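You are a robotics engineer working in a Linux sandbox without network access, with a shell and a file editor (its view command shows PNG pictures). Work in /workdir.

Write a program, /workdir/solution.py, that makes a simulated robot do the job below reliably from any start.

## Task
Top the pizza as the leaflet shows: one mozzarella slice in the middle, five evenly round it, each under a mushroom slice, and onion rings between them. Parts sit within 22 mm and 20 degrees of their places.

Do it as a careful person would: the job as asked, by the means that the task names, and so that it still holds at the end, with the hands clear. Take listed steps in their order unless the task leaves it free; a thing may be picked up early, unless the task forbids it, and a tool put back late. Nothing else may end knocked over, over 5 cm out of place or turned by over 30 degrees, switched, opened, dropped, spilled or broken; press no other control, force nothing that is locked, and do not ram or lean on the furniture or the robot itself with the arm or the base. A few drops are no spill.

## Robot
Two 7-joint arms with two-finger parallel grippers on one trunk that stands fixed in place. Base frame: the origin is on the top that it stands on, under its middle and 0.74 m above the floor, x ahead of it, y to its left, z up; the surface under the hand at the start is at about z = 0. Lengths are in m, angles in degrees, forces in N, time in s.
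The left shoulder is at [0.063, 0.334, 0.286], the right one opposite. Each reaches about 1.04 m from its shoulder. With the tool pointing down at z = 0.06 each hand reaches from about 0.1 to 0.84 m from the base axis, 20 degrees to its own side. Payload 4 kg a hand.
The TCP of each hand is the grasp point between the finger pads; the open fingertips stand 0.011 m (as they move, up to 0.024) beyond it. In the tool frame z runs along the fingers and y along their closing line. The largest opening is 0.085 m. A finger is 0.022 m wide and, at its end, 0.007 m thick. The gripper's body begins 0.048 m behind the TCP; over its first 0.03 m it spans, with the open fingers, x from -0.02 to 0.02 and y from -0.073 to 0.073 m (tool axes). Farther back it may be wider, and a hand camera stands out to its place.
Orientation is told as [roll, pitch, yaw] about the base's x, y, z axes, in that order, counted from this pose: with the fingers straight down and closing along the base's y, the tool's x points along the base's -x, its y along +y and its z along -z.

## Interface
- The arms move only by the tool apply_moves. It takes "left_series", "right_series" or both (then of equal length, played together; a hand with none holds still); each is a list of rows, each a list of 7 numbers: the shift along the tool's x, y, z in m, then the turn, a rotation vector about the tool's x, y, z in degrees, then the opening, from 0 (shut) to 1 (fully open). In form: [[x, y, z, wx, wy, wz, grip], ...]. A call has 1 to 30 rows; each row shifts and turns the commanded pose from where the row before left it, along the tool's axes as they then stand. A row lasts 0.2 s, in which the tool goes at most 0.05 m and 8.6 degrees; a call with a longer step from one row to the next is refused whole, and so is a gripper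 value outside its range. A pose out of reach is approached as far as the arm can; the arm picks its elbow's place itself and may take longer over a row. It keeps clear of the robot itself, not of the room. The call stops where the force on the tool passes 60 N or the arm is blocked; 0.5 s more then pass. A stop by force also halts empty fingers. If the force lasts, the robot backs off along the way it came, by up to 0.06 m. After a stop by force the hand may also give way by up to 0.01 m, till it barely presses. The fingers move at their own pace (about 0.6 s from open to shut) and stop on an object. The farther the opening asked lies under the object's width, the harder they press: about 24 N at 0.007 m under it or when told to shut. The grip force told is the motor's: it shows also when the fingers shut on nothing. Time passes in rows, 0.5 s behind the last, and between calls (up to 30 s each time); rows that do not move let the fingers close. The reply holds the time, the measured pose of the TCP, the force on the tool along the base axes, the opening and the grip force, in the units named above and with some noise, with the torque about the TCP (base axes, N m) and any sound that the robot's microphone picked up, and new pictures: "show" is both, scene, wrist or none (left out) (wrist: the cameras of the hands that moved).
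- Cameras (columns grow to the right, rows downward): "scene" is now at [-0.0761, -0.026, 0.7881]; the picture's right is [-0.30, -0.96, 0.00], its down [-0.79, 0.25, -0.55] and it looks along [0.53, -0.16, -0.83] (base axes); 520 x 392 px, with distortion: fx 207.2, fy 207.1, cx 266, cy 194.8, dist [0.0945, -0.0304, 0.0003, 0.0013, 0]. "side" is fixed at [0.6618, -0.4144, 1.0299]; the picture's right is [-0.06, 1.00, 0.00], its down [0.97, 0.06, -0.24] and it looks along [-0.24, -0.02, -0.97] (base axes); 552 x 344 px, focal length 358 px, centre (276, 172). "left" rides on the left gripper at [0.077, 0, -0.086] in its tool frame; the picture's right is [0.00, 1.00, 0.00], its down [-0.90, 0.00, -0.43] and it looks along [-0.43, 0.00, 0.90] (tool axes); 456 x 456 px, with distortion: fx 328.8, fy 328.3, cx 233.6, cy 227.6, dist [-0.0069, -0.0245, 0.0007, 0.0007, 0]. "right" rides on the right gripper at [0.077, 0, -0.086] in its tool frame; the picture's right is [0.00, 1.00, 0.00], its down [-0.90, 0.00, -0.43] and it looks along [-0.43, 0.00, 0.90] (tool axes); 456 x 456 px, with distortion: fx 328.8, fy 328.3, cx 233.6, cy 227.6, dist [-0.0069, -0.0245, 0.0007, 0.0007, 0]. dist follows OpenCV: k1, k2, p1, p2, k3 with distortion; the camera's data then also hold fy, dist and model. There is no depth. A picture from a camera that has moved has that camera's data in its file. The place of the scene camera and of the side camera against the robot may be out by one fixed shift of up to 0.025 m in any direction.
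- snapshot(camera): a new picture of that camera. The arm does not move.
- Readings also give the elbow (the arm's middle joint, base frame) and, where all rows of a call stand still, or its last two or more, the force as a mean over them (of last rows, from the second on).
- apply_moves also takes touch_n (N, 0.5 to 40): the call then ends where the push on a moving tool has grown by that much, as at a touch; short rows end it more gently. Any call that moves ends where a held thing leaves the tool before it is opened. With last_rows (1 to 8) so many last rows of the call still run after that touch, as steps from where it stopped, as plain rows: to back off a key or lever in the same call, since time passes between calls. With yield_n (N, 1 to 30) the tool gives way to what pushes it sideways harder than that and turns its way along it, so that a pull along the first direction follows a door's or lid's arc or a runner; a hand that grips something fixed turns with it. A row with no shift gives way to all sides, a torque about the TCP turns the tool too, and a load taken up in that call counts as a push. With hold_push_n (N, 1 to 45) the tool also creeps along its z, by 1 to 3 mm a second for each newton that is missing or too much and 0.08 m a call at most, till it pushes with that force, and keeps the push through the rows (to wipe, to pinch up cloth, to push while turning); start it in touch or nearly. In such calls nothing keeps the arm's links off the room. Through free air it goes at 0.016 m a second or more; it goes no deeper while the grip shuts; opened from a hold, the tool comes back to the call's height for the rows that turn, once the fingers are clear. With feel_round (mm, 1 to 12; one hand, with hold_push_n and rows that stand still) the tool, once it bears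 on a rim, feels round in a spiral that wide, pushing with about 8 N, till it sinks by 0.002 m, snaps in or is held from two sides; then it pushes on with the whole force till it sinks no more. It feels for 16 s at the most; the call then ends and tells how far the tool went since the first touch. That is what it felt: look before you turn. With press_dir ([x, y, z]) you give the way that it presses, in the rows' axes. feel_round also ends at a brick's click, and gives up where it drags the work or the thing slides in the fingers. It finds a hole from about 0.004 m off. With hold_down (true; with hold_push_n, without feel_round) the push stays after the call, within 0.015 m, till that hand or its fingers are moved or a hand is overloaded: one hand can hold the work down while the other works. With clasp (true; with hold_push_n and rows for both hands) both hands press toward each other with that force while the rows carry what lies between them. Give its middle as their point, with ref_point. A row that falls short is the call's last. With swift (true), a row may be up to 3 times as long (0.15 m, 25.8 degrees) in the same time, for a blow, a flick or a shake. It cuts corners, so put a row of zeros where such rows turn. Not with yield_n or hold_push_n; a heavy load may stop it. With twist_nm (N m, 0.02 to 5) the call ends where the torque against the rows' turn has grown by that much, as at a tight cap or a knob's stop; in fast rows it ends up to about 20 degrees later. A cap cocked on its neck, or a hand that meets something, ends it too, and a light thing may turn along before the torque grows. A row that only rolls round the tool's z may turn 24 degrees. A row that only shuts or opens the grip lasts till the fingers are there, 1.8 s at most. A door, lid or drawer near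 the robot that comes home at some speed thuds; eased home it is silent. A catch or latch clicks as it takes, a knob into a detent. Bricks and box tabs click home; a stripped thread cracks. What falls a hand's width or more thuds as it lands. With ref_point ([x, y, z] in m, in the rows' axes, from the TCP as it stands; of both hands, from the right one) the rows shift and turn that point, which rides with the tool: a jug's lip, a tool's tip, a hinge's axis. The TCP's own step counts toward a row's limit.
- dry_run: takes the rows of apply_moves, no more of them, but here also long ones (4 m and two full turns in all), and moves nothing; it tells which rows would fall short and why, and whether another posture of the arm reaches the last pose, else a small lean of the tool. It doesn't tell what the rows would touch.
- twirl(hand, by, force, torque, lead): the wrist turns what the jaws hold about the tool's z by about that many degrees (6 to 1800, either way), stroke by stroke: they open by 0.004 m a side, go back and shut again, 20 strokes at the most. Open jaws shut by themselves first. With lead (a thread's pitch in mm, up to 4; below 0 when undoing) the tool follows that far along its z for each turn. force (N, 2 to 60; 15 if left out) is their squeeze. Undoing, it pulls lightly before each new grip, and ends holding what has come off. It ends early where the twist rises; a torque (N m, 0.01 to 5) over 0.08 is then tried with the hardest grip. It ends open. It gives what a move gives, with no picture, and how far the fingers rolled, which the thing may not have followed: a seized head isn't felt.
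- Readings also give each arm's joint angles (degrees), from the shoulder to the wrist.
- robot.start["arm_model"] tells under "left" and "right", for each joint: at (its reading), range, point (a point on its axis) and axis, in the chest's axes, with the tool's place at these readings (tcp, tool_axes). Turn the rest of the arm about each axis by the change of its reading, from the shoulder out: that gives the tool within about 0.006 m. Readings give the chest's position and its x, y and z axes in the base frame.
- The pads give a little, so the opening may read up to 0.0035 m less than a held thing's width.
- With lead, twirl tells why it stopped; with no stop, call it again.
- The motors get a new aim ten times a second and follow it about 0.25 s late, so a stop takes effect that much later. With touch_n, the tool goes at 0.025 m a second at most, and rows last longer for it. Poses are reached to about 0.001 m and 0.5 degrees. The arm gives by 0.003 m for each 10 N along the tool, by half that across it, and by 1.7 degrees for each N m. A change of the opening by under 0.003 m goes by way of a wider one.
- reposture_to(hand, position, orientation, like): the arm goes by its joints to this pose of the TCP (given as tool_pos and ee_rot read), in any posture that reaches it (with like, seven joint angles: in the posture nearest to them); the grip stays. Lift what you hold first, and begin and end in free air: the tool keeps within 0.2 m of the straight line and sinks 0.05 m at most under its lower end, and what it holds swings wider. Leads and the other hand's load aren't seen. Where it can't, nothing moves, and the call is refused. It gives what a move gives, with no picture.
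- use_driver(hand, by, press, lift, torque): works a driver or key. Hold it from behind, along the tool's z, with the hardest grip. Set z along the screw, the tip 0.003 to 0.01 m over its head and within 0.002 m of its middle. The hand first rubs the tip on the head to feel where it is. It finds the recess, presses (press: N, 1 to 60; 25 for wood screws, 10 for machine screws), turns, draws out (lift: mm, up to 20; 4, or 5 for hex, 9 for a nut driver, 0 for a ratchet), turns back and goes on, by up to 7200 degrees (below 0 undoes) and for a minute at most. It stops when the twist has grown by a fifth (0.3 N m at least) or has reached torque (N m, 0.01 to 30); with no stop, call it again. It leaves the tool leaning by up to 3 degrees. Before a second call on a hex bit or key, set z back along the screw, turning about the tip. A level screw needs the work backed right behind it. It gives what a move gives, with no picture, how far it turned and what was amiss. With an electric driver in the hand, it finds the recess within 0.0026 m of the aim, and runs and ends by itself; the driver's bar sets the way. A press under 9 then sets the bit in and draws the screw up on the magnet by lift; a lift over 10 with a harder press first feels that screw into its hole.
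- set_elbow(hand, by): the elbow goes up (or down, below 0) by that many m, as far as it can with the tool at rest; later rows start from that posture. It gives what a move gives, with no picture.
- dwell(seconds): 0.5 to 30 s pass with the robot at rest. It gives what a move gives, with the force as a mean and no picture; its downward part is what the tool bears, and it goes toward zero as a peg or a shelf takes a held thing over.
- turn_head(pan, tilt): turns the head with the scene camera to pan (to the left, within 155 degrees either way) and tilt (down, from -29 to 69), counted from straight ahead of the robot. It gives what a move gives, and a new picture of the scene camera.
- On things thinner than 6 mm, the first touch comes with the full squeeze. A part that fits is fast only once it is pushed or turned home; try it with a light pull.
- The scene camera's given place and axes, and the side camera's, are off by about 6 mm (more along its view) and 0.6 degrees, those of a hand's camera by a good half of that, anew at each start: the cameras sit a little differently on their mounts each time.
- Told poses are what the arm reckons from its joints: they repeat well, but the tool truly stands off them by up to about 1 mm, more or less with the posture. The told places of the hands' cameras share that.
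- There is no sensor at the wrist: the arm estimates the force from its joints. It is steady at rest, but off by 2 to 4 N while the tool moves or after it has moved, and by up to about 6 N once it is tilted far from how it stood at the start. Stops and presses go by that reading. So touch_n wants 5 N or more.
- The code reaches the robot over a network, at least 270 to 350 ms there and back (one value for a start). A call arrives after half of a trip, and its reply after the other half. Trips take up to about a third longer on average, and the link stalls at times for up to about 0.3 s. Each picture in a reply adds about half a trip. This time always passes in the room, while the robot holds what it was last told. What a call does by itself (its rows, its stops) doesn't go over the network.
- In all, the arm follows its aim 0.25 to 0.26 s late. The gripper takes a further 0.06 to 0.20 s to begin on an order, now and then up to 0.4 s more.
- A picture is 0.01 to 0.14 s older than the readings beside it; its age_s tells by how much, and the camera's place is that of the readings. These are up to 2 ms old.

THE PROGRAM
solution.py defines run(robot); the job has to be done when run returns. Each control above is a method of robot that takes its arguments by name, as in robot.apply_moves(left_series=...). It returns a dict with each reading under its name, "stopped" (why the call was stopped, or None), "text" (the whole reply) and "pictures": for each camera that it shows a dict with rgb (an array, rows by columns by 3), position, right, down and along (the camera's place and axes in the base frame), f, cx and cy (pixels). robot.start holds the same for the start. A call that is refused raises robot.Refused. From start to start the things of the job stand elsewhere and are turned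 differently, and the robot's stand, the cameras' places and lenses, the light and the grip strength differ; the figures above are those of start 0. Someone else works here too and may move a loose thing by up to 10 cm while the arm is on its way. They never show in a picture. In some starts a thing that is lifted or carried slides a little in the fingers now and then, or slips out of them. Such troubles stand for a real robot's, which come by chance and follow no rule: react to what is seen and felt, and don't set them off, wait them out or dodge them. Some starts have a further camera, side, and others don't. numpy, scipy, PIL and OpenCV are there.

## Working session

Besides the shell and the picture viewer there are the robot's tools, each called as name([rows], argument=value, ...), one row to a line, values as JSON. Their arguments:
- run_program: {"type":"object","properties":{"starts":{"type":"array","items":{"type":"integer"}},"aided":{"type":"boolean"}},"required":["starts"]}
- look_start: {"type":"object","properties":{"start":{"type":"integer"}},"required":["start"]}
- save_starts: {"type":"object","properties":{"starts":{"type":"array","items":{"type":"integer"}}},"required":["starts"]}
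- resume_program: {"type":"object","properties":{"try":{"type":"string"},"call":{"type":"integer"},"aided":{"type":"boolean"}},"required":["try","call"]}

Start 0 reads:
clock: 0.0
left_tool_pos: [0.5406, -0.0532, 0.3]
left_ee_rot: [-0.1, -0.1, -0.1]
left_force: [0.0, 0.0, 0.0]
left_ft_torque: [0.0, 0.0, 0.0]
left_width: 0.0851
left_gripper_force: 0.1
left_joint angles: [37.9, 45.8, -1.6, 38.7, 1.1, 95.4, 141.2]
left_elbow: [0.3011, 0.1487, 0.579]
right_tool_pos: [0.4462, -0.5397, 0.3076]
right_ee_rot: [0.0, 0.0, 0.0]
right_force: [0.0, 0.0, 0.0]
right_ft_torque: [0.0, 0.0, 0.0]
right_width: 0.0851
right_gripper_force: 0.0
right_joint angles: [-3.2, 20.1, 36.5, 85.1, -12.0, 78.8, -139.6]
right_elbow: [0.207, -0.345, 0.6799]
chest position: [-0.0001, -0.0001, 0.2857]
chest axes: [[1.0, 0.0, 0.0], [0.0, 1.0, 0.0], [0.0, 0.0, 1.0]]
head pan, tilt: [-17.2, 56.3]
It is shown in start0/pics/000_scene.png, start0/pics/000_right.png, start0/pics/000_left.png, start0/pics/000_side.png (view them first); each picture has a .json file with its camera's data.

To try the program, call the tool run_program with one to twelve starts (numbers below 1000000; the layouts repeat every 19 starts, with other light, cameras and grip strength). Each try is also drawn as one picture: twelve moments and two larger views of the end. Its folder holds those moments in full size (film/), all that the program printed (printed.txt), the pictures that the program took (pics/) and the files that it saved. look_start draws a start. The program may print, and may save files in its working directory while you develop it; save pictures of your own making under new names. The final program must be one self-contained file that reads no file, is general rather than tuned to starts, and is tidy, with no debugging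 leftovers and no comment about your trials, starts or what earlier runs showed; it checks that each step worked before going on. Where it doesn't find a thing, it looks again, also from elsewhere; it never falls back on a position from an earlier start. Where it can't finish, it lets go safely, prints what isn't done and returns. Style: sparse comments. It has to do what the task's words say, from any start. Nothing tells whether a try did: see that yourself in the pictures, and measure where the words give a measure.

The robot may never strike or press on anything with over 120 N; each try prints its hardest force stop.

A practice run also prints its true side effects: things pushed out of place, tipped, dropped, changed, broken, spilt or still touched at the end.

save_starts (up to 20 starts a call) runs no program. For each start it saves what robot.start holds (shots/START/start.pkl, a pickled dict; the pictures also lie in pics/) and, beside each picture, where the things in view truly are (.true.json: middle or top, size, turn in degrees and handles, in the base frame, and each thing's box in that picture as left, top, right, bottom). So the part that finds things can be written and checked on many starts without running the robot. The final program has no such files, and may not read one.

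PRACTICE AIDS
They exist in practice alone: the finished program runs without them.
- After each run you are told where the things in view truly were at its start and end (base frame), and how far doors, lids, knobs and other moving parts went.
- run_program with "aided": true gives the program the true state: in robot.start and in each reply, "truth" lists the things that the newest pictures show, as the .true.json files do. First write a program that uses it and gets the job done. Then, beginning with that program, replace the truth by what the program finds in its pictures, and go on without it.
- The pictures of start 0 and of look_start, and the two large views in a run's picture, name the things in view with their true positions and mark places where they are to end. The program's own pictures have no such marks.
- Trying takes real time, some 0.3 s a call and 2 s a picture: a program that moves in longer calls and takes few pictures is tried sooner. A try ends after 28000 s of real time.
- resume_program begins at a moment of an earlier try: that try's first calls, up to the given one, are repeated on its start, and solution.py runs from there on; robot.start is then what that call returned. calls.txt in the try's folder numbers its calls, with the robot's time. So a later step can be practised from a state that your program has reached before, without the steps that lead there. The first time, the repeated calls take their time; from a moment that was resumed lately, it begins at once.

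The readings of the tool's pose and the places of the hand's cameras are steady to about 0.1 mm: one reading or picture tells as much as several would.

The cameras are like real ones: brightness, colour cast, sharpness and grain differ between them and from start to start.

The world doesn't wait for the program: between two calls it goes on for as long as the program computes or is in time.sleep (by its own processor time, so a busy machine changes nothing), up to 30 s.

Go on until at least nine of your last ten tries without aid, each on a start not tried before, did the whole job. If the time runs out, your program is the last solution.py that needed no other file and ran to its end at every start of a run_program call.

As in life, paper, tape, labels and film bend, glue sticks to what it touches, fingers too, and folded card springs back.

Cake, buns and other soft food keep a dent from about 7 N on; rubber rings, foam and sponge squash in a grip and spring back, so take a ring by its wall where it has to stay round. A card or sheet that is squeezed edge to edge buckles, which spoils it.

```bash
cd /workdir; ls -laR . | head -50; for f in start0/pics/*.json; do echo $f; cat $f; echo; done; nproc; free -g; python3 -V; python3 -c "import cv2, numpy, scipy; print(cv2.__version__, numpy.__version__, scipy.__version__)"; pip list 2>/dev/null
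```

```text
.:
total 16
drwxr-xr-x  4 agent agent 4096 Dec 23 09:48 .
drwxr-xr-x 22 root  root  4096 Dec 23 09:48 ..
drwxr-xr-x  2 agent agent 4096 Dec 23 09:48 pics
drwxr-xr-x  3 agent agent 4096 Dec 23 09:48 start0

./pics:
total 8
drwxr-xr-x 2 agent agent 4096 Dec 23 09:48 .
drwxr-xr-x 4 agent agent 4096 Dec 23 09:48 ..

./start0:
total 12
drwxr-xr-x 3 agent agent 4096 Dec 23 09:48 .
drwxr-xr-x 4 agent agent 4096 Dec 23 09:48 ..
drwxr-xr-x 2 agent agent 4096 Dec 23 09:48 pics

./start0/pics:
total 1156
drwxr-xr-x 2 agent agent   4096 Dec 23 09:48 .
drwxr-xr-x 3 agent agent   4096 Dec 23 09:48 ..
-rw-r--r-- 1 agent agent    271 Jan  1  1970 000_left.json
-rw-r--r-- 1 agent agent 294540 Jan  1  1970 000_left.png
-rw-r--r-- 1 agent agent    271 Jan  1  1970 000_right.json
-rw-r--r-- 1 agent agent 282510 Jan  1  1970 000_right.png
-rw-r--r-- 1 agent agent    278 Jan  1  1970 000_scene.json
-rw-r--r-- 1 agent agent 274825 Jan  1  1970 000_scene.png
-rw-r--r-- 1 agent agent    198 Jan  1  1970 000_side.json
-rw-r--r-- 1 agent agent 299574 Jan  1  1970 000_side.png
start0/pics/000_left.json
{"position": [0.4645, -0.0528, 0.3874], "right": [0.0009, 1.0, 0.0004], "down": [0.9027, -0.001, 0.4302], "along": [0.4302, 0.0, -0.9027], "f": 328.8, "cx": 233.6, "cy": 227.6, "fy": 328.3, "dist": [-0.0069, -0.0245, 0.0007, 0.0007, 0], "model": "radial", "age_s": 0.034}
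start0/pics/000_right.json
{"position": [0.3688, -0.5397, 0.3931], "right": [-0.001, 1.0, 0.0021], "down": [0.9034, 0.0, 0.4289], "along": [0.4289, 0.0022, -0.9034], "f": 328.8, "cx": 233.6, "cy": 227.6, "fy": 328.3, "dist": [-0.0069, -0.0245, 0.0007, 0.0007, 0], "model": "radial", "age_s": 0.031}
start0/pics/000_scene.json
{"position": [-0.0761, -0.026, 0.7881], "right": [-0.2964, -0.9551, 0.0], "down": [-0.7947, 0.2466, -0.5547], "along": [0.5297, -0.1644, -0.8321], "f": 207.2, "cx": 266.0, "cy": 194.8, "fy": 207.1, "dist": [0.0945, -0.0304, 0.0003, 0.0013, 0], "model": "radial", "age_s": 0.029}
start0/pics/000_side.json
{"position": [0.6618, -0.4144, 1.0299], "right": [-0.0633, 0.998, 0.0], "down": [0.9689, 0.0614, -0.2399], "along": [-0.2394, -0.0152, -0.9708], "f": 357.6, "cx": 276.0, "cy": 172.0, "age_s": 0.024}
2
               total        used        free      shared  buff/cache   available
Mem:               3           0           3           0           0           3
Swap:              0           0           0
Python 3.13.15
4.12.0 2.3.5 1.16.1
```

View /workdir/start0/pics/000_scene.png

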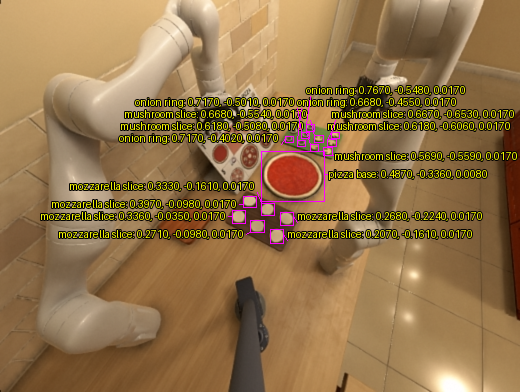

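View /workdir/start0/pics/000_right.png

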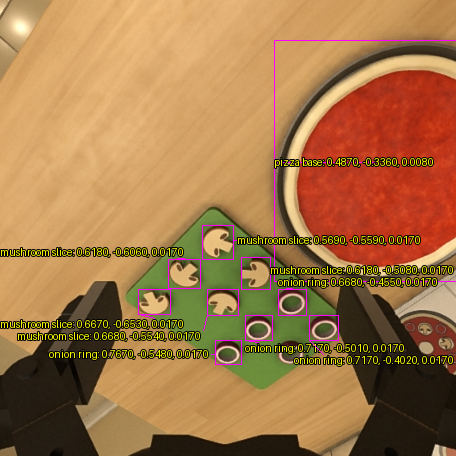

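View /workdir/start0/pics/000_left.png

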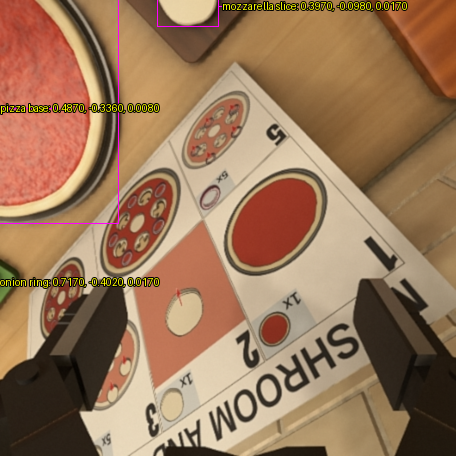

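View /workdir/start0/pics/000_side.png

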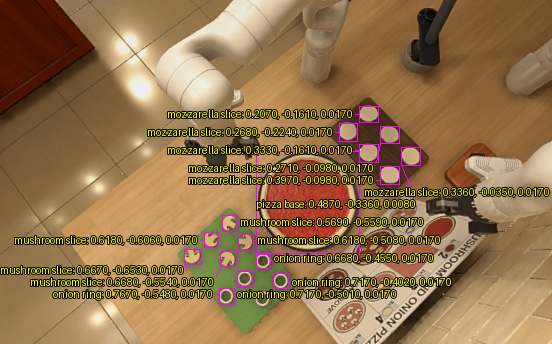

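save_starts(starts=[0,1,2,3,4,5,6,7,8,9,10,11,12,13,14,15,16,17,18])

```text
shots/0: start.pkl, pics/000_scene.true.json, pics/000_right.true.json, pics/000_left.true.json, pics/000_side.true.json
shots/1: start.pkl, pics/000_scene.true.json, pics/000_right.true.json, pics/000_left.true.json, pics/000_side.true.json
shots/2: start.pkl, pics/000_scene.true.json, pics/000_right.true.json, pics/000_left.true.json, pics/000_side.true.json
shots/3: start.pkl, pics/000_scene.true.json, pics/000_right.true.json, pics/000_left.true.json, pics/000_side.true.json
shots/4: start.pkl, pics/000_scene.true.json, pics/000_right.true.json, pics/000_left.true.json, pics/000_side.true.json
shots/5: start.pkl, pics/000_scene.true.json, pics/000_right.true.json, pics/000_left.true.json, pics/000_side.true.json
shots/6: start.pkl, pics/000_scene.true.json, pics/000_right.true.json, pics/000_left.true.json, pics/000_side.true.json
shots/7: start.pkl, pics/000_scene.true.json, pics/000_right.true.json, pics/000_left.true.json, pics/000_side.true.json
shots/8: start.pkl, pics/000_scene.true.json, pics/000_right.true.json, pics/000_left.true.json, pics/000_side.true.json
shots/9: start.pkl, pics/000_scene.true.json, pics/000_right.true.json, pics/000_left.true.json, pics/000_side.true.json
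shots/10: start.pkl, pics/000_scene.true.json, pics/000_right.true.json, pics/000_left.true.json, pics/000_side.true.json
shots/11: start.pkl, pics/000_scene.true.json, pics/000_right.true.json, pics/000_left.true.json, pics/000_side.true.json
shots/12: start.pkl, pics/000_scene.true.json, pics/000_right.true.json, pics/000_left.true.json, pics/000_side.true.json
shots/13: start.pkl, pics/000_scene.true.json, pics/000_right.true.json, pics/000_left.true.json, pics/000_side.true.json
shots/14: start.pkl, pics/000_scene.true.json, pics/000_right.true.json, pics/000_left.true.json, pics/000_side.true.json
shots/15: start.pkl, pics/000_scene.true.json, pics/000_right.true.json, pics/000_left.true.json, pics/000_side.true.json
shots/16: start.pkl, pics/000_scene.true.json, pics/000_right.true.json, pics/000_left.true.json, pics/000_side.true.json
shots/17: start.pkl, pics/000_scene.true.json, pics/000_right.true.json, pics/000_left.true.json, pics/000_side.true.json
shots/18: start.pkl, pics/000_scene.true.json, pics/000_right.true.json, pics/000_left.true.json, pics/000_side.true.json
```

```bash
cd /workdir; ls shots/0 shots/0/pics; cat shots/0/pics/000_side.true.json; echo; cat shots/0/pics/000_scene.true.json | head -c 3000; python3 -c "
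import pickle
d=pickle.load(open('shots/0/start.pkl','rb'))
for k,v in d.items():
    if k=='pictures':
        for c,p in v.items(): print(c,{a:(b if a!='rgb' else b.shape) for a,b in p.items()})
    else: print(k,':',v)
"
```

```text
shots/0:
pics
start.pkl

shots/0/pics:
000_left.json
000_left.png
000_left.true.json
000_right.json
000_right.png
000_right.true.json
000_scene.json
000_scene.png
000_scene.true.json
000_side.json
000_side.png
000_side.true.json
{"time_s": 0.0, "things": [{"name": "pizza base", "centre": [0.487, -0.336, 0.008], "size": [0.3, 0.3, 0.016], "yaw": -43.0, "tilt": 0, "foot_top_z": [0.0, 0.016], "box": [256, 151, 359, 253]}, {"name": "mozzarella slice", "centre": [0.207, -0.161, 0.017], "size": [0.054, 0.054, 0.01], "yaw": 154.0, "tilt": 0, "foot_top_z": [0.012, 0.022], "box": [359, 106, 378, 122]}, {"name": "mozzarella slice", "centre": [0.268, -0.224, 0.017], "size": [0.054, 0.054, 0.01], "yaw": -139.0, "tilt": 0, "foot_top_z": [0.012, 0.022], "box": [339, 123, 357, 141]}, {"name": "mozzarella slice", "centre": [0.271, -0.098, 0.017], "size": [0.054, 0.054, 0.01], "yaw": -72.0, "tilt": 0, "foot_top_z": [0.012, 0.022], "box": [380, 126, 399, 143]}, {"name": "mozzarella slice", "centre": [0.333, -0.161, 0.017], "size": [0.054, 0.054, 0.01], "yaw": -5.0, "tilt": 0, "foot_top_z": [0.012, 0.022], "box": [359, 144, 378, 162]}, {"name": "mozzarella slice", "centre": [0.336, -0.035, 0.017], "size": [0.054, 0.054, 0.01], "yaw": 62.0, "tilt": 0, "foot_top_z": [0.012, 0.022], "box": [401, 147, 420, 165]}, {"name": "mozzarella slice", "centre": [0.397, -0.098, 0.017], "size": [0.054, 0.054, 0.01], "yaw": 129.0, "tilt": 0, "foot_top_z": [0.012, 0.022], "box": [380, 166, 399, 184]}, {"name": "mushroom slice", "centre": [0.569, -0.559, 0.017], "size": [0.045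, 0.039, 0.009], "yaw": 157.0, "tilt": 0, "foot_top_z": [0.012, 0.021], "box": [222, 215, 236, 231]}, {"name": "mushroom slice", "centre": [0.618, -0.606, 0.017], "size": [0.045, 0.039, 0.009], "yaw": -136.0, "tilt": 0, "foot_top_z": [0.012, 0.021], "box": [204, 232, 218, 247]}, {"name": "mushroom slice", "centre": [0.667, -0.653, 0.017], "size": [0.045, 0.039, 0.009], "yaw": -69.0, "tilt": 0, "foot_top_z": [0.012, 0.021], "box": [184, 249, 201, 264]}, {"name": "mushroom slice", "centre": [0.618, -0.508, 0.017], "size": [0.045, 0.039, 0.009], "yaw": -2.0, "tilt": 0, "foot_top_z": [0.012, 0.021], "box": [238, 234, 253, 250]}, {"name": "mushroom slice", "centre": [0.668, -0.554, 0.017], "size": [0.045, 0.039, 0.009], "yaw": 65.0, "tilt": 0, "foot_top_z": [0.012, 0.021], "box": [220, 251, 236, 266]}, {"name": "onion ring", "centre": [0.668, -0.455, 0.017], "size": [0.04, 0.038, 0.01], "yaw": 157.0, "tilt": 0, "foot_top_z": [0.012, 0.022], "box": [256, 254, 270, 268]}, {"name": "onion ring", "centre": [0.717, -0.501, 0.017], "size": [0.04, 0.038, 0.01], "yaw": -136.0, "tilt": 0, "foot_top_z": [0.012, 0.022], "box": [237, 271, 252, 286]}, {"name": "onion ring", "centre": [0.767, -0.548, 0.017], "size": [0.04, 0.038, 0.01], "yaw": -69.0, "tilt": 0, "foot_top_z": [0.012, 0.022], "box": [219, 288, 234, 304]}, {"name": "onion ring", "centre": [0.717, -0.402, 0.017], "size": [0.04, 0.038, 0.01], "yaw": -2.0, "tilt": 0, "foot_top_z": [0.012, 0.022], "box": [273, 273, 288, 288]}]}
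{"time_s": 0.0, "things": [{"name": "pizza base", "centre": [0.487, -0.336, 0.008], "size": [0.3, 0.3, 0.016], "yaw": -43.0, "tilt": 0, "foot_top_z": [0.0, 0.016], "box": [261, 151, 324, 201]}, {"name": "mozzarella slice", "centre": [0.207, -0.161, 0.017], "size": [0.054, 0.054, 0.01], "yaw": 154.0, "tilt": 0, "foot_top_z": [0.012, 0.022], "box": [270, 229, 283, 243]}, {"name": "mozzarella slice", "centre": [0.268, -0.224, 0.017], "size": [0.054, 0.054, 0.01], "yaw": -139.0, "tilt": 0, "foot_top_z": [0.012, 0.022], "box": [280, 212, 293, 225]}, {"name": "mozzarella slice", "centre": [0.271, -0.098, 0.017], "size": [0.054, 0.054, 0.01], "yaw": -72.0, "tilt": 0, "foot_top_z": [0.012, 0.022], "box": [250, 220, 264, 232]}, {"name": "mozzarella slice", "centre": [0.333, -0.161, 0.017], "size": [0.054, 0.054, 0.01], "yaw": -5.0, "tilt": 0, "foot_top_z": [0.012, 0.022], "box": [261, 203, 274, 215]}, {"name": "mozzarella slice", "centre": [0.336, -0.035, 0.017], "size": [0.054, 0.054, 0.01], "yaw": 62.0, "tilt": 0, "foot_top_z": [0.012, 0.022], "box": [232, 210, 245, 223]}, {"name": "mozzarella slice", "centre": [0.397, -0.098, 0.017], "size": [0.054, 0.054, 0.01], "yaw": 129.0, "tilt": 0, "foot_top_z": [0.012, 0.022], "box": [243, 196, 256, 207]}, {"name": "mushroom slice", "centre": [0.569, -0.559, 0.017], "size": [0.045, 0.039, 0.009], "yaw": 157.0, "tilt": 0, "foot_top_z": [0.012, 0.021], "box": [323, 147, 332, 155]}, {"name": "mushroom slice", "centre": [0.618, -0.606, 0.017], "size": [0.045, 0.039, 0.009], "yaw": -136.0, "tilt": 0, "foot_top_z": [0.012, 0.021], "box": [327, 139, 336, 146]}, {"name": "mushroom slice", "centre": [0.667, -0.653, 0.017], "size": [0.045, 0.039, 0.009], "yaw": -69.0, "tilt": 0, "foot_top_z": [0.012, 0.021], "box": [331, 132, 339, 138]}, {"name":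 "mushroom slice", "centre": [0.618, -0.508, 0.017], "size": [0.045, 0.039, 0.009], "yaw": -2.0, "tilt": 0, "foot_top_z": [0.012, 0.021], "box": [310, 144, 318, 151]}, {"name": "mushroom slice", "centre": [0.668, -0.554, 0.017], "size": [0.045, 0.039, 0.009], "yaw": 65.0, "tilt": 0, "foot_top_z": [0.012, 0.021], "box": [314, 135, 323, 142]}, {"name": "onion ring", "centre": [0.668, -0.455, 0.017], "size": [0.04, 0.038, 0.01], "yaw": 157.0, "tilt": 0, "foot_top_z": [0.012, 0.022], "box": [297, 140, 305, 146]}, {"name": "onion ring", "centre": [0.717, -0.501, 0.017], "size": [0.04, 0.038, 0.01], "yaw": -136.0, "tilt": 0, "foot_top_z": [0.012, 0.022], "box": [301, 132, 309, 138]}, {"name": "onion ring", "centre": [0.767, -0.548, 0.017], "size": [0.04, 0.038, 0.01], "yaw": -69.0, "tilt": 0, "foot_top_z": [0.012, 0.022], "box": [306, 124, 314, 131]}, {"name": "onion ring", "centre": [0.717, -0.402, 0.017], "size": [0.04, 0.038, 0.01], "yaw": -2.0, "tilt": 0, "foot_top_z": [0.012, 0.022], "box": [285, 136, 293, 142]}]}stopped : None
text : clock: 0.0
left_tool_pos: [0.5406, -0.0532, 0.3]
left_ee_rot: [-0.1, -0.1, -0.1]
left_force: [0.0, 0.0, 0.0]
left_ft_torque: [0.0, 0.0, 0.0]
left_width: 0.0851
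left_gripper_force: 0.1
left_joint angles: [37.9, 45.8, -1.6, 38.7, 1.1, 95.4, 141.2]
left_elbow: [0.3011, 0.1487, 0.579]
right_tool_pos: [0.4462, -0.5397, 0.3076]
right_ee_rot: [0.0, 0.0, 0.0]
right_force: [0.0, 0.0, 0.0]
right_ft_torque: [0.0, 0.0, 0.0]
right_width: 0.0851
right_gripper_force: 0.0
right_joint angles: [-3.2, 20.1, 36.5, 85.1, -12.0, 78.8, -139.6]
right_elbow: [0.207, -0.345, 0.6799]
chest position: [-0.0001, -0.0001, 0.2857]
chest axes: [[1.0, 0.0, 0.0], [0.0, 1.0, 0.0], [0.0, 0.0, 1.0]]
head pan, tilt: [-17.2, 56.3]
clock : 0.0
left_tool_pos : [0.5406, -0.0532, 0.3]
left_ee_rot : [-0.1, -0.1, -0.1]
left_force : [0.0, 0.0, 0.0]
left_ft_torque : [0.0, 0.0, 0.0]
left_width : 0.0851
left_gripper_force : 0.1
left_joint angles : [37.9, 45.8, -1.6, 38.7, 1.1, 95.4, 141.2]
left_elbow : [0.3011, 0.1487, 0.579]
right_tool_pos : [0.4462, -0.5397, 0.3076]
right_ee_rot : [0.0, 0.0, 0.0]
right_force : [0.0, 0.0, 0.0]
right_ft_torque : [0.0, 0.0, 0.0]
right_width : 0.0851
right_gripper_force : 0.0
right_joint angles : [-3.2, 20.1, 36.5, 85.1, -12.0, 78.8, -139.6]
right_elbow : [0.207, -0.345, 0.6799]
chest position : [-0.0001, -0.0001, 0.2857]
chest axes : [[1.0, 0.0, 0.0], [0.0, 1.0, 0.0], [0.0, 0.0, 1.0]]
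head pan, tilt : [-17.2, 56.3]
scene {'position': array([-0.0761, -0.026 ,  0.7881]), 'right': array([-0.2964, -0.9551,  0.    ]), 'down': array([-0.7947,  0.2466, -0.5547]), 'along': array([ 0.5297, -0.1644, -0.8321]), 'f': 207.2, 'cx': 266.0, 'cy': 194.8, 'fy': 207.1, 'dist': array([ 0.0945, -0.0304,  0.0003,  0.0013,  0.    ]), 'model': 'radial', 'age_s': 0.029, 'rgb': (392, 520, 3)}
right {'position': array([ 0.3688, -0.5397,  0.3931]), 'right': array([-0.001 ,  1.    ,  0.0021]), 'down': array([0.9034, 0.    , 0.4289]), 'along': array([ 0.4289,  0.0022, -0.9034]), 'f': 328.8, 'cx': 233.6, 'cy': 227.6, 'fy': 328.3, 'dist': array([-0.0069, -0.0245,  0.0007,  0.0007,  0.    ]), 'model': 'radial', 'age_s': 0.031, 'rgb': (456, 456, 3)}
left {'position': array([ 0.4645, -0.0528,  0.3874]), 'right': array([9.e-04, 1.e+00, 4.e-04]), 'down': array([ 0.9027, -0.001 ,  0.4302]), 'along': array([ 0.4302,  0.    , -0.9027]), 'f': 328.8, 'cx': 233.6, 'cy': 227.6, 'fy': 328.3, 'dist': array([-0.0069, -0.0245,  0.0007,  0.0007,  0.    ]), 'model': 'radial', 'age_s': 0.034, 'rgb': (456, 456, 3)}
side {'position': array([ 0.6618, -0.4144,  1.0299]), 'right': array([-0.0633,  0.998 ,  0.    ]), 'down': array([ 0.9689,  0.0614, -0.2399]), 'along': array([-0.2394, -0.0152, -0.9708]), 'f': 357.6, 'cx': 276.0, 'cy': 172.0, 'age_s': 0.024, 'rgb': (344, 552, 3)}
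arm_model : {'left': {'at': [37.92, 45.79, -1.59, 38.68, 1.14, 95.44, 141.16], 'range': [[-175.0, 175.0], [-126.0, 126.0], [-175.0, 175.0], [2.0, 145.0], [-175.0, 175.0], [-117.0, 117.0], [-175.0, 175.0]], 'point': [[0.06, 0.33, -0.1283], [0.0633, 0.3342, 0.0], [0.1862, 0.2466, 0.1467], [0.3011, 0.149, 0.2936], [0.4585, 0.0137, 0.3138], [0.5405, -0.0526, 0.3241], [0.5406, -0.053, 0.1566]], 'axis': [[0.0, 0.0, -1.0], [0.6145, 0.7889, 0.0], [0.5655, -0.4405, 0.6973], [0.6295, 0.7767, -0.0199], [0.7744, -0.6252, 0.0966], [0.6282, 0.7781, -0.0001], [0.0013, -0.0012, -1.0]], 'slides': [False, False, False, False, False, False, False], 'tcp': [0.5408, -0.0532, 0.0146], 'tool_axes': [[-1.0, 0.0012, -0.0013], [0.0012, 1.0, -0.0012], [0.0013, -0.0012, -1.0]]}, 'right': {'at': [-3.25, 20.06, 36.49, 85.12, -12.01, 78.78, -139.58], 'range': [[-175.0, 175.0], [-126.0, 126.0], [-175.0, 175.0], [2.0, 145.0], [-175.0, 175.0], [-117.0, 117.0], [-175.0, 175.0]], 'point': [[0.06, -0.33, -0.1283], [0.0597, -0.3354, 0.0], [0.1314, -0.3458, 0.1977], [0.2072, -0.345, 0.394], [0.3668, -0.4726, 0.3521], [0.446, -0.5398, 0.3315], [0.4461, -0.5396, 0.164]], 'axis': [[0.0, 0.0, 1.0], [0.0567, 0.9984, 0.0], [-0.3424, 0.0194, -0.9394], [0.6032, 0.771, -0.2039], [-0.7469, 0.6358, 0.1947], [0.6483, 0.7614, 0.0002], [0.0, -0.0003, 1.0]], 'slides': [False, False, False, False, False, False, False], 'tcp': [0.4461, -0.5396, 0.022], 'tool_axes': [[-1.0, -0.0002, 0.0], [-0.0002, 1.0, 0.0003], [0.0, 0.0003, -1.0]]}}
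```

```bash
cd /workdir; mkdir -p dev; cat > dev/mont.py <<'E'
import pickle,cv2,numpy as np,json
def load(s): return pickle.load(open(f'/workdir/shots/{s}/start.pkl','rb'))
for g in range(0,19,4):
    rows=[]
    for s in range(g,min(g+4,19)):
        d=load(s); ims=[]
        for c in ['scene','side','left','right']:
            im=d['pictures'][c]['rgb'][:,:,::-1].copy()
            im=cv2.resize(im,(int(im.shape[1]*380/im.shape[0]),380))
            cv2.putText(im,f'{s} {c}',(5,20),0,0.7,(0,255,255),2)
            ims.append(im)
        r=np.hstack(ims); rows.append(r)
    W=max(r.shape[1] for r in rows)
    rows=[np.pad(r,((0,0),(0,W-r.shape[1]),(0,0))) for r in rows]
    cv2.imwrite(f'/workdir/dev/m{g}.jpg',np.vstack(rows))
for s in range(19):
    d=load(s)
    th={}
    for c in d['pictures']:
        for t in json.load(open(f'/workdir/shots/{s}/pics/000_{c}.true.json'))['things']:
            th[(t['name'],tuple(t['centre']))]=t
    print(s,d['left_tool_pos'],d['left_ee_rot'],d['right_tool_pos'],d['right_ee_rot'],d['head pan, tilt'],d['chest position'])
    names={}
    for (n,c),t in th.items(): names.setdefault(n,[]).append(t)
    for n,ts in names.items():
        print('   ',n,len(ts),np.round(np.mean([t['centre'] for t in ts],0),3),set(tuple(t['size']) for t in ts),ts[0]['yaw'],ts[0]['foot_top_z'])
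    print('   ',{c:(p['rgb'].shape,p['f'],np.round(p['position'],2).tolist()) for c,p in d['pictures'].items()})
E
python3 dev/mont.py
```

```text
0 [0.5406, -0.0532, 0.3] [-0.1, -0.1, -0.1] [0.4462, -0.5397, 0.3076] [0.0, 0.0, 0.0] [-17.2, 56.3] [-0.0001, -0.0001, 0.2857]
    pizza base 1 [ 0.487 -0.336  0.008] {(0.3, 0.3, 0.016)} -43.0 [0.0, 0.016]
    mozzarella slice 6 [ 0.302 -0.13   0.017] {(0.054, 0.054, 0.01)} 154.0 [0.012, 0.022]
    mushroom slice 5 [ 0.628 -0.576  0.017] {(0.045, 0.039, 0.009)} 157.0 [0.012, 0.021]
    onion ring 4 [ 0.717 -0.477  0.017] {(0.04, 0.038, 0.01)} 157.0 [0.012, 0.022]
    {'scene': ((392, 520, 3), 207.2, [-0.08, -0.03, 0.79]), 'right': ((456, 456, 3), 328.8, [0.37, -0.54, 0.39]), 'left': ((456, 456, 3), 328.8, [0.46, -0.05, 0.39]), 'side': ((344, 552, 3), 357.6, [0.66, -0.41, 1.03])}
1 [0.414, 0.1999, 0.3329] [0.0, 0.0, 0.0] [0.5044, -0.2023, 0.255] [0.0, 0.0, 0.0] [-1.6, 61.5] [-0.0001, 0.0001, 0.2857]
    pizza base 1 [0.346 0.039 0.008] {(0.3, 0.3, 0.016)} -88.0 [0.0, 0.016]
    mozzarella slice 6 [0.359 0.313 0.017] {(0.054, 0.054, 0.01)} 107.0 [0.012, 0.022]
    mushroom slice 5 [ 0.291 -0.236  0.017] {(0.045, 0.039, 0.009)} 110.0 [0.012, 0.021]
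    onion ring 4 [ 0.424 -0.233  0.017] {(0.04, 0.038, 0.01)} 110.0 [0.012, 0.022]
    {'scene': ((392, 520, 3), 249.5, [-0.08, -0.0, 0.78]), 'right': ((456, 456, 3), 328.8, [0.43, -0.2, 0.34]), 'left': ((456, 456, 3), 328.8, [0.34, 0.2, 0.42]), 'side': ((344, 552, 3), 325.7, [0.03, -0.2, 0.97])}
2 [0.4207, 0.1855, 0.2591] [0.0, -0.1, 0.0] [0.435, -0.1485, 0.2423] [0.0, 0.0, 0.0] [6.0, 60.9] [-0.0, 0.0, 0.2857]
    pizza base 1 [0.365 0.029 0.008] {(0.3, 0.3, 0.016)} -89.0 [0.0, 0.016]
    mozzarella slice 6 [0.344 0.292 0.017] {(0.054, 0.054, 0.01)} 110.0 [0.012, 0.022]
    mushroom slice 5 [ 0.292 -0.235  0.017] {(0.045, 0.039, 0.009)} 110.0 [0.012, 0.021]
    onion ring 4 [ 0.426 -0.232  0.017] {(0.04, 0.038, 0.01)} 110.0 [0.012, 0.022]
    {'scene': ((392, 520, 3), 252.7, [-0.08, 0.01, 0.78]), 'right': ((456, 456, 3), 328.8, [0.36, -0.15, 0.33]), 'left': ((456, 456, 3), 328.8, [0.34, 0.19, 0.35]), 'side': ((344, 552, 3), 472.6, [0.12, -0.09, 1.01])}
3 [0.3756, -0.0153, 0.2624] [0.0, 0.0, 0.0] [0.4361, -0.5108, 0.237] [0.0, 0.0, 0.1] [-31.6, 55.8] [-0.0001, -0.0, 0.2856]
    pizza base 1 [ 0.399 -0.246  0.008] {(0.3, 0.3, 0.016)} -45.0 [0.0, 0.016]
    mozzarella slice 6 [ 0.22  -0.052  0.017] {(0.054, 0.054, 0.01)} 157.0 [0.012, 0.022]
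    mushroom slice 5 [ 0.549 -0.492  0.017] {(0.045, 0.039, 0.009)} 155.0 [0.012, 0.021]
    onion ring 4 [ 0.642 -0.395  0.017] {(0.04, 0.038, 0.01)} 155.0 [0.012, 0.022]
    {'scene': ((392, 520, 3), 250.6, [-0.08, -0.05, 0.79]), 'right': ((456, 456, 3), 328.8, [0.36, -0.51, 0.32]), 'left': ((456, 456, 3), 328.8, [0.3, -0.01, 0.35]), 'side': ((344, 552, 3), 262.2, [0.46, -0.38, 1.03])}
4 [0.3753, -0.02, 0.2555] [-0.1, 0.0, 0.0] [0.4433, -0.608, 0.3089] [0.0, -0.1, 0.0] [-15.9, 59.6] [-0.0001, -0.0, 0.2857]
    pizza base 1 [ 0.417 -0.247  0.008] {(0.3, 0.3, 0.016)} -45.0 [0.0, 0.016]
    mozzarella slice 6 [ 0.21  -0.077  0.017] {(0.054, 0.054, 0.01)} 159.0 [0.012, 0.022]
    mushroom slice 5 [ 0.549 -0.492  0.017] {(0.045, 0.039, 0.009)} 155.0 [0.012, 0.021]
    onion ring 4 [ 0.642 -0.395  0.017] {(0.04, 0.038, 0.01)} 155.0 [0.012, 0.022]
    {'scene': ((392, 520, 3), 220.1, [-0.08, -0.02, 0.78]), 'right': ((456, 456, 3), 328.8, [0.37, -0.61, 0.39]), 'left': ((456, 456, 3), 328.8, [0.3, -0.02, 0.34]), 'side': ((344, 552, 3), 321.7, [0.64, -0.42, 0.98])}
5 [0.3745, -0.0373, 0.3371] [-0.1, 0.0, 0.0] [0.4691, -0.5183, 0.3307] [-0.1, -0.1, 0.1] [-16.5, 58.4] [0.0, 0.0, 0.2857]
    pizza base 1 [ 0.443 -0.231  0.008] {(0.3, 0.3, 0.016)} -46.0 [0.0, 0.016]
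    mozzarella slice 6 [ 0.24  -0.029  0.017] {(0.054, 0.054, 0.01)} 157.0 [0.012, 0.022]
    mushroom slice 5 [ 0.585 -0.457  0.017] {(0.045, 0.039, 0.009)} 155.0 [0.012, 0.021]
    onion ring 4 [ 0.677 -0.36   0.017] {(0.04, 0.038, 0.01)} 155.0 [0.012, 0.022]
    {'scene': ((392, 520, 3), 220.8, [-0.08, -0.02, 0.78]), 'right': ((456, 456, 3), 328.8, [0.39, -0.52, 0.42]), 'left': ((456, 456, 3), 328.8, [0.3, -0.04, 0.42]), 'side': ((344, 552, 3), 329.2, [0.59, -0.37, 1.01])}
6 [0.4376, 0.1397, 0.2997] [0.0, 0.1, 0.1] [0.4764, -0.262, 0.2935] [0.0, 0.0, 0.0] [-3.0, 63.5] [0.0001, 0.0002, 0.2859]
    pizza base 1 [0.354 0.031 0.008] {(0.3, 0.3, 0.016)} -93.0 [0.0, 0.016]
    mozzarella slice 6 [0.347 0.308 0.017] {(0.054, 0.054, 0.01)} 108.0 [0.012, 0.022]
    mushroom slice 5 [ 0.292 -0.246  0.017] {(0.045, 0.039, 0.009)} 109.0 [0.012, 0.021]
    onion ring 4 [ 0.426 -0.246  0.017] {(0.04, 0.038, 0.01)} 109.0 [0.012, 0.022]
    {'scene': ((392, 520, 3), 225.7, [-0.08, -0.0, 0.78]), 'right': ((456, 456, 3), 328.8, [0.4, -0.26, 0.38]), 'left': ((456, 456, 3), 328.8, [0.36, 0.14, 0.39]), 'side': ((344, 552, 3), 472.6, [0.09, -0.02, 1.02])}
7 [0.4364, 0.1449, 0.3421] [-0.1, -0.1, -0.1] [0.4253, -0.1751, 0.2682] [0.0, 0.0, 0.0] [6.4, 61.6] [-0.0, 0.0, 0.2857]
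    pizza base 1 [0.341 0.032 0.008] {(0.3, 0.3, 0.016)} -90.0 [0.0, 0.016]
    mozzarella slice 6 [0.351 0.312 0.017] {(0.054, 0.054, 0.01)} 115.0 [0.012, 0.022]
    mushroom slice 5 [ 0.291 -0.236  0.017] {(0.045, 0.039, 0.009)} 110.0 [0.012, 0.021]
    onion ring 4 [ 0.424 -0.233  0.017] {(0.04, 0.038, 0.01)} 110.0 [0.012, 0.022]
    {'scene': ((392, 520, 3), 201.2, [-0.08, 0.01, 0.78]), 'right': ((456, 456, 3), 328.8, [0.35, -0.17, 0.35]), 'left': ((456, 456, 3), 328.8, [0.36, 0.14, 0.43]), 'side': ((344, 552, 3), 375.3, [0.04, -0.08, 1.0])}
8 [0.4298, 0.1636, 0.3412] [0.0, 0.0, 0.0] [0.5072, -0.1955, 0.2504] [0.0, 0.0, 0.0] [-0.5, 60.9] [0.0, 0.0001, 0.2857]
    pizza base 1 [0.354 0.032 0.008] {(0.3, 0.3, 0.016)} -88.0 [0.0, 0.016]
    mozzarella slice 6 [0.357 0.302 0.017] {(0.054, 0.054, 0.01)} 107.0 [0.012, 0.022]
    mushroom slice 5 [ 0.291 -0.236  0.017] {(0.045, 0.039, 0.009)} 110.0 [0.012, 0.021]
    onion ring 4 [ 0.424 -0.233  0.017] {(0.04, 0.038, 0.01)} 110.0 [0.012, 0.022]
    {'scene': ((392, 520, 3), 222.2, [-0.08, -0.0, 0.78]), 'right': ((456, 456, 3), 328.8, [0.43, -0.2, 0.34]), 'left': ((456, 456, 3), 328.8, [0.35, 0.16, 0.43]), 'side': ((344, 552, 3), 472.6, [0.13, -0.02, 1.02])}
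9 [0.543, -0.0183, 0.2965] [0.0, 0.0, 0.0] [0.4611, -0.6283, 0.2364] [0.0, 0.0, -0.1] [-38.5, 56.9] [-0.0, -0.0001, 0.2858]
    pizza base 1 [ 0.382 -0.283  0.008] {(0.3, 0.3, 0.016)} -45.0 [0.0, 0.016]
    mozzarella slice 6 [ 0.186 -0.085  0.017] {(0.054, 0.054, 0.01)} 159.0 [0.012, 0.022]
    mushroom slice 5 [ 0.514 -0.527  0.017] {(0.045, 0.039, 0.009)} 155.0 [0.012, 0.021]
    onion ring 4 [ 0.606 -0.43   0.017] {(0.04, 0.038, 0.01)} 155.0 [0.012, 0.022]
    {'scene': ((392, 520, 3), 195.5, [-0.09, -0.05, 0.79]), 'right': ((456, 456, 3), 328.8, [0.38, -0.63, 0.32]), 'left': ((456, 456, 3), 328.8, [0.47, -0.02, 0.38]), 'side': ((344, 552, 3), 353.7, [0.44, -0.37, 1.08])}
10 [0.5432, -0.0029, 0.2825] [0.0, 0.0, 0.0] [0.4092, -0.3575, 0.332] [0.0, -0.1, -0.1] [-11.2, 60.2] [-0.0, 0.0, 0.2858]
    pizza base 1 [ 0.4   -0.176  0.008] {(0.3, 0.3, 0.016)} -45.0 [0.0, 0.016]
    mozzarella slice 6 [0.221 0.025 0.017] {(0.054, 0.054, 0.01)} 156.0 [0.012, 0.022]
    mushroom slice 5 [ 0.561 -0.432  0.017] {(0.045, 0.039, 0.009)} 157.0 [0.012, 0.021]
    onion ring 4 [ 0.65  -0.333  0.017] {(0.04, 0.038, 0.01)} 157.0 [0.012, 0.022]
    {'scene': ((392, 520, 3), 214.6, [-0.08, -0.02, 0.78]), 'right': ((456, 456, 3), 328.8, [0.33, -0.36, 0.42]), 'left': ((456, 456, 3), 328.8, [0.47, -0.0, 0.37]), 'side': ((344, 552, 3), 423.0, [0.52, -0.2, 1.04])}
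11 [0.4592, 0.0201, 0.236] [0.0, 0.2, 0.0] [0.4182, -0.563, 0.2676] [0.0, 0.0, 0.0] [-18.4, 57.8] [-0.0001, -0.0, 0.2856]
    pizza base 1 [ 0.43  -0.23   0.008] {(0.3, 0.3, 0.016)} -49.0 [0.0, 0.016]
    mozzarella slice 6 [ 0.249 -0.017  0.017] {(0.054, 0.054, 0.01)} 159.0 [0.012, 0.022]
    mushroom slice 5 [ 0.589 -0.465  0.017] {(0.045, 0.039, 0.009)} 150.0 [0.012, 0.021]
    onion ring 4 [ 0.688 -0.378  0.017] {(0.04, 0.038, 0.01)} 150.0 [0.012, 0.022]
    {'scene': ((392, 520, 3), 198.3, [-0.08, -0.03, 0.79]), 'right': ((456, 456, 3), 328.8, [0.34, -0.56, 0.35]), 'left': ((456, 456, 3), 328.8, [0.38, 0.02, 0.32]), 'side': ((344, 552, 3), 285.4, [0.49, -0.59, 0.98])}
12 [0.4299, 0.1631, 0.3312] [0.0, -0.1, 0.0] [0.4789, -0.256, 0.2541] [0.1, 0.0, 0.2] [-4.9, 68.8] [0.0002, 0.0001, 0.2858]
    pizza base 1 [0.36  0.021 0.008] {(0.3, 0.3, 0.016)} -90.0 [0.0, 0.016]
    mozzarella slice 6 [0.372 0.311 0.017] {(0.054, 0.054, 0.01)} 108.0 [0.012, 0.022]
    mushroom slice 5 [ 0.288 -0.258  0.017] {(0.045, 0.039, 0.009)} 113.0 [0.012, 0.021]
    onion ring 4 [ 0.421 -0.248  0.017] {(0.04, 0.038, 0.01)} 113.0 [0.012, 0.022]
    {'scene': ((392, 520, 3), 202.4, [-0.09, -0.01, 0.77]), 'right': ((456, 456, 3), 328.8, [0.4, -0.26, 0.34]), 'left': ((456, 456, 3), 328.8, [0.35, 0.16, 0.42]), 'side': ((344, 552, 3), 472.6, [0.07, -0.07, 1.02])}
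13 [0.5434, -0.0115, 0.3372] [0.0, 0.0, 0.0] [0.3661, -0.5509, 0.3466] [0.0, 0.0, 0.0] [-39.4, 65.0] [-0.0, -0.0, 0.2858]
    pizza base 1 [ 0.336 -0.249  0.008] {(0.3, 0.3, 0.016)} -46.0 [0.0, 0.016]
    mozzarella slice 6 [ 0.138 -0.081  0.017] {(0.054, 0.054, 0.01)} 155.0 [0.012, 0.022]
    mushroom slice 5 [ 0.486 -0.503  0.017] {(0.045, 0.039, 0.009)} 153.0 [0.012, 0.021]
    onion ring 4 [ 0.582 -0.41   0.017] {(0.04, 0.038, 0.01)} 153.0 [0.012, 0.022]
    {'scene': ((392, 520, 3), 195.1, [-0.1, -0.05, 0.78]), 'right': ((456, 456, 3), 328.8, [0.29, -0.55, 0.43]), 'left': ((456, 456, 3), 328.8, [0.47, -0.01, 0.42]), 'side': ((344, 552, 3), 354.3, [0.52, -0.39, 1.06])}
14 [0.3687, -0.0707, 0.3458] [0.1, 0.2, -0.2] [0.4442, -0.5724, 0.2599] [0.0, 0.0, 0.1] [-25.9, 59.1] [0.0, -0.0, 0.2858]
    pizza base 1 [ 0.404 -0.25   0.008] {(0.3, 0.3, 0.016)} -44.0 [0.0, 0.016]
    mozzarella slice 6 [ 0.221 -0.053  0.017] {(0.054, 0.054, 0.01)} 153.0 [0.012, 0.022]
    mushroom slice 5 [ 0.549 -0.492  0.017] {(0.045, 0.039, 0.009)} 155.0 [0.012, 0.021]
    onion ring 4 [ 0.642 -0.395  0.017] {(0.04, 0.038, 0.01)} 155.0 [0.012, 0.022]
    {'scene': ((392, 520, 3), 198.4, [-0.08, -0.04, 0.78]), 'right': ((456, 456, 3), 328.8, [0.37, -0.57, 0.35]), 'left': ((456, 456, 3), 328.8, [0.29, -0.07, 0.43]), 'side': ((344, 552, 3), 468.5, [0.7, -0.37, 1.33])}
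15 [0.4388, 0.1379, 0.2941] [0.0, 0.0, 0.1] [0.4952, -0.224, 0.3037] [0.0, 0.0, 0.0] [4.9, 61.5] [-0.0001, -0.0, 0.2859]
    pizza base 1 [0.344 0.027 0.008] {(0.3, 0.3, 0.016)} -94.0 [0.0, 0.016]
    mozzarella slice 6 [0.342 0.31  0.017] {(0.054, 0.054, 0.01)} 117.0 [0.012, 0.022]
    mushroom slice 5 [ 0.291 -0.236  0.017] {(0.045, 0.039, 0.009)} 110.0 [0.012, 0.021]
    onion ring 4 [ 0.424 -0.233  0.017] {(0.04, 0.038, 0.01)} 110.0 [0.012, 0.022]
    {'scene': ((392, 520, 3), 219.4, [-0.08, 0.01, 0.78]), 'right': ((456, 456, 3), 328.8, [0.42, -0.22, 0.39]), 'left': ((456, 456, 3), 328.8, [0.36, 0.14, 0.38]), 'side': ((344, 552, 3), 385.6, [0.03, -0.12, 0.99])}
16 [0.4842, 0.246, 0.2588] [-0.1, -0.1, 0.1] [0.4745, -0.2651, 0.238] [0.0, 0.0, 0.0] [9.1, 54.4] [-0.0, -0.0002, 0.2857]
    pizza base 1 [0.37  0.03  0.008] {(0.3, 0.3, 0.016)} -90.0 [0.0, 0.016]
    mozzarella slice 6 [0.335 0.312 0.017] {(0.054, 0.054, 0.01)} 115.0 [0.012, 0.022]
    mushroom slice 5 [ 0.285 -0.254  0.017] {(0.045, 0.039, 0.009)} 113.0 [0.012, 0.021]
    onion ring 4 [ 0.418 -0.244  0.017] {(0.04, 0.038, 0.01)} 113.0 [0.012, 0.022]
    {'scene': ((392, 520, 3), 228.4, [-0.07, 0.01, 0.79]), 'right': ((456, 456, 3), 328.8, [0.4, -0.27, 0.32]), 'left': ((456, 456, 3), 328.8, [0.41, 0.25, 0.35]), 'side': ((344, 552, 3), 401.7, [0.07, -0.26, 0.97])}
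17 [0.4303, 0.1615, 0.3305] [0.0, 0.0, 0.0] [0.4223, -0.1826, 0.3232] [0.0, -0.1, 0.0] [-1.0, 67.8] [-0.0001, 0.0, 0.2857]
    pizza base 1 [0.346 0.027 0.008] {(0.3, 0.3, 0.016)} -88.0 [0.0, 0.016]
    mozzarella slice 6 [0.361 0.306 0.017] {(0.054, 0.054, 0.01)} 102.0 [0.012, 0.022]
    mushroom slice 5 [ 0.286 -0.252  0.017] {(0.045, 0.039, 0.009)} 110.0 [0.012, 0.021]
    onion ring 4 [ 0.418 -0.248  0.017] {(0.04, 0.038, 0.01)} 110.0 [0.012, 0.022]
    {'scene': ((392, 520, 3), 261.0, [-0.09, -0.0, 0.77]), 'right': ((456, 456, 3), 328.8, [0.35, -0.18, 0.41]), 'left': ((456, 456, 3), 328.8, [0.35, 0.16, 0.42]), 'side': ((344, 552, 3), 356.8, [0.05, -0.07, 1.01])}
18 [0.5057, 0.199, 0.2563] [0.0, 0.0, 0.0] [0.4947, -0.2248, 0.3133] [0.0, 0.0, 0.0] [-2.2, 66.4] [0.0, 0.0, 0.2859]
    pizza base 1 [0.345 0.034 0.008] {(0.3, 0.3, 0.016)} -89.0 [0.0, 0.016]
    mozzarella slice 6 [0.379 0.304 0.017] {(0.054, 0.054, 0.01)} 111.0 [0.012, 0.022]
    mushroom slice 5 [ 0.291 -0.236  0.017] {(0.045, 0.039, 0.009)} 110.0 [0.012, 0.021]
    onion ring 4 [ 0.424 -0.233  0.017] {(0.04, 0.038, 0.01)} 110.0 [0.012, 0.022]
    {'scene': ((392, 520, 3), 214.4, [-0.09, -0.0, 0.77]), 'right': ((456, 456, 3), 328.8, [0.42, -0.23, 0.4]), 'left': ((456, 456, 3), 328.8, [0.43, 0.2, 0.34]), 'side': ((344, 552, 3), 419.8, [-0.03, 0.1, 0.98])}
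```

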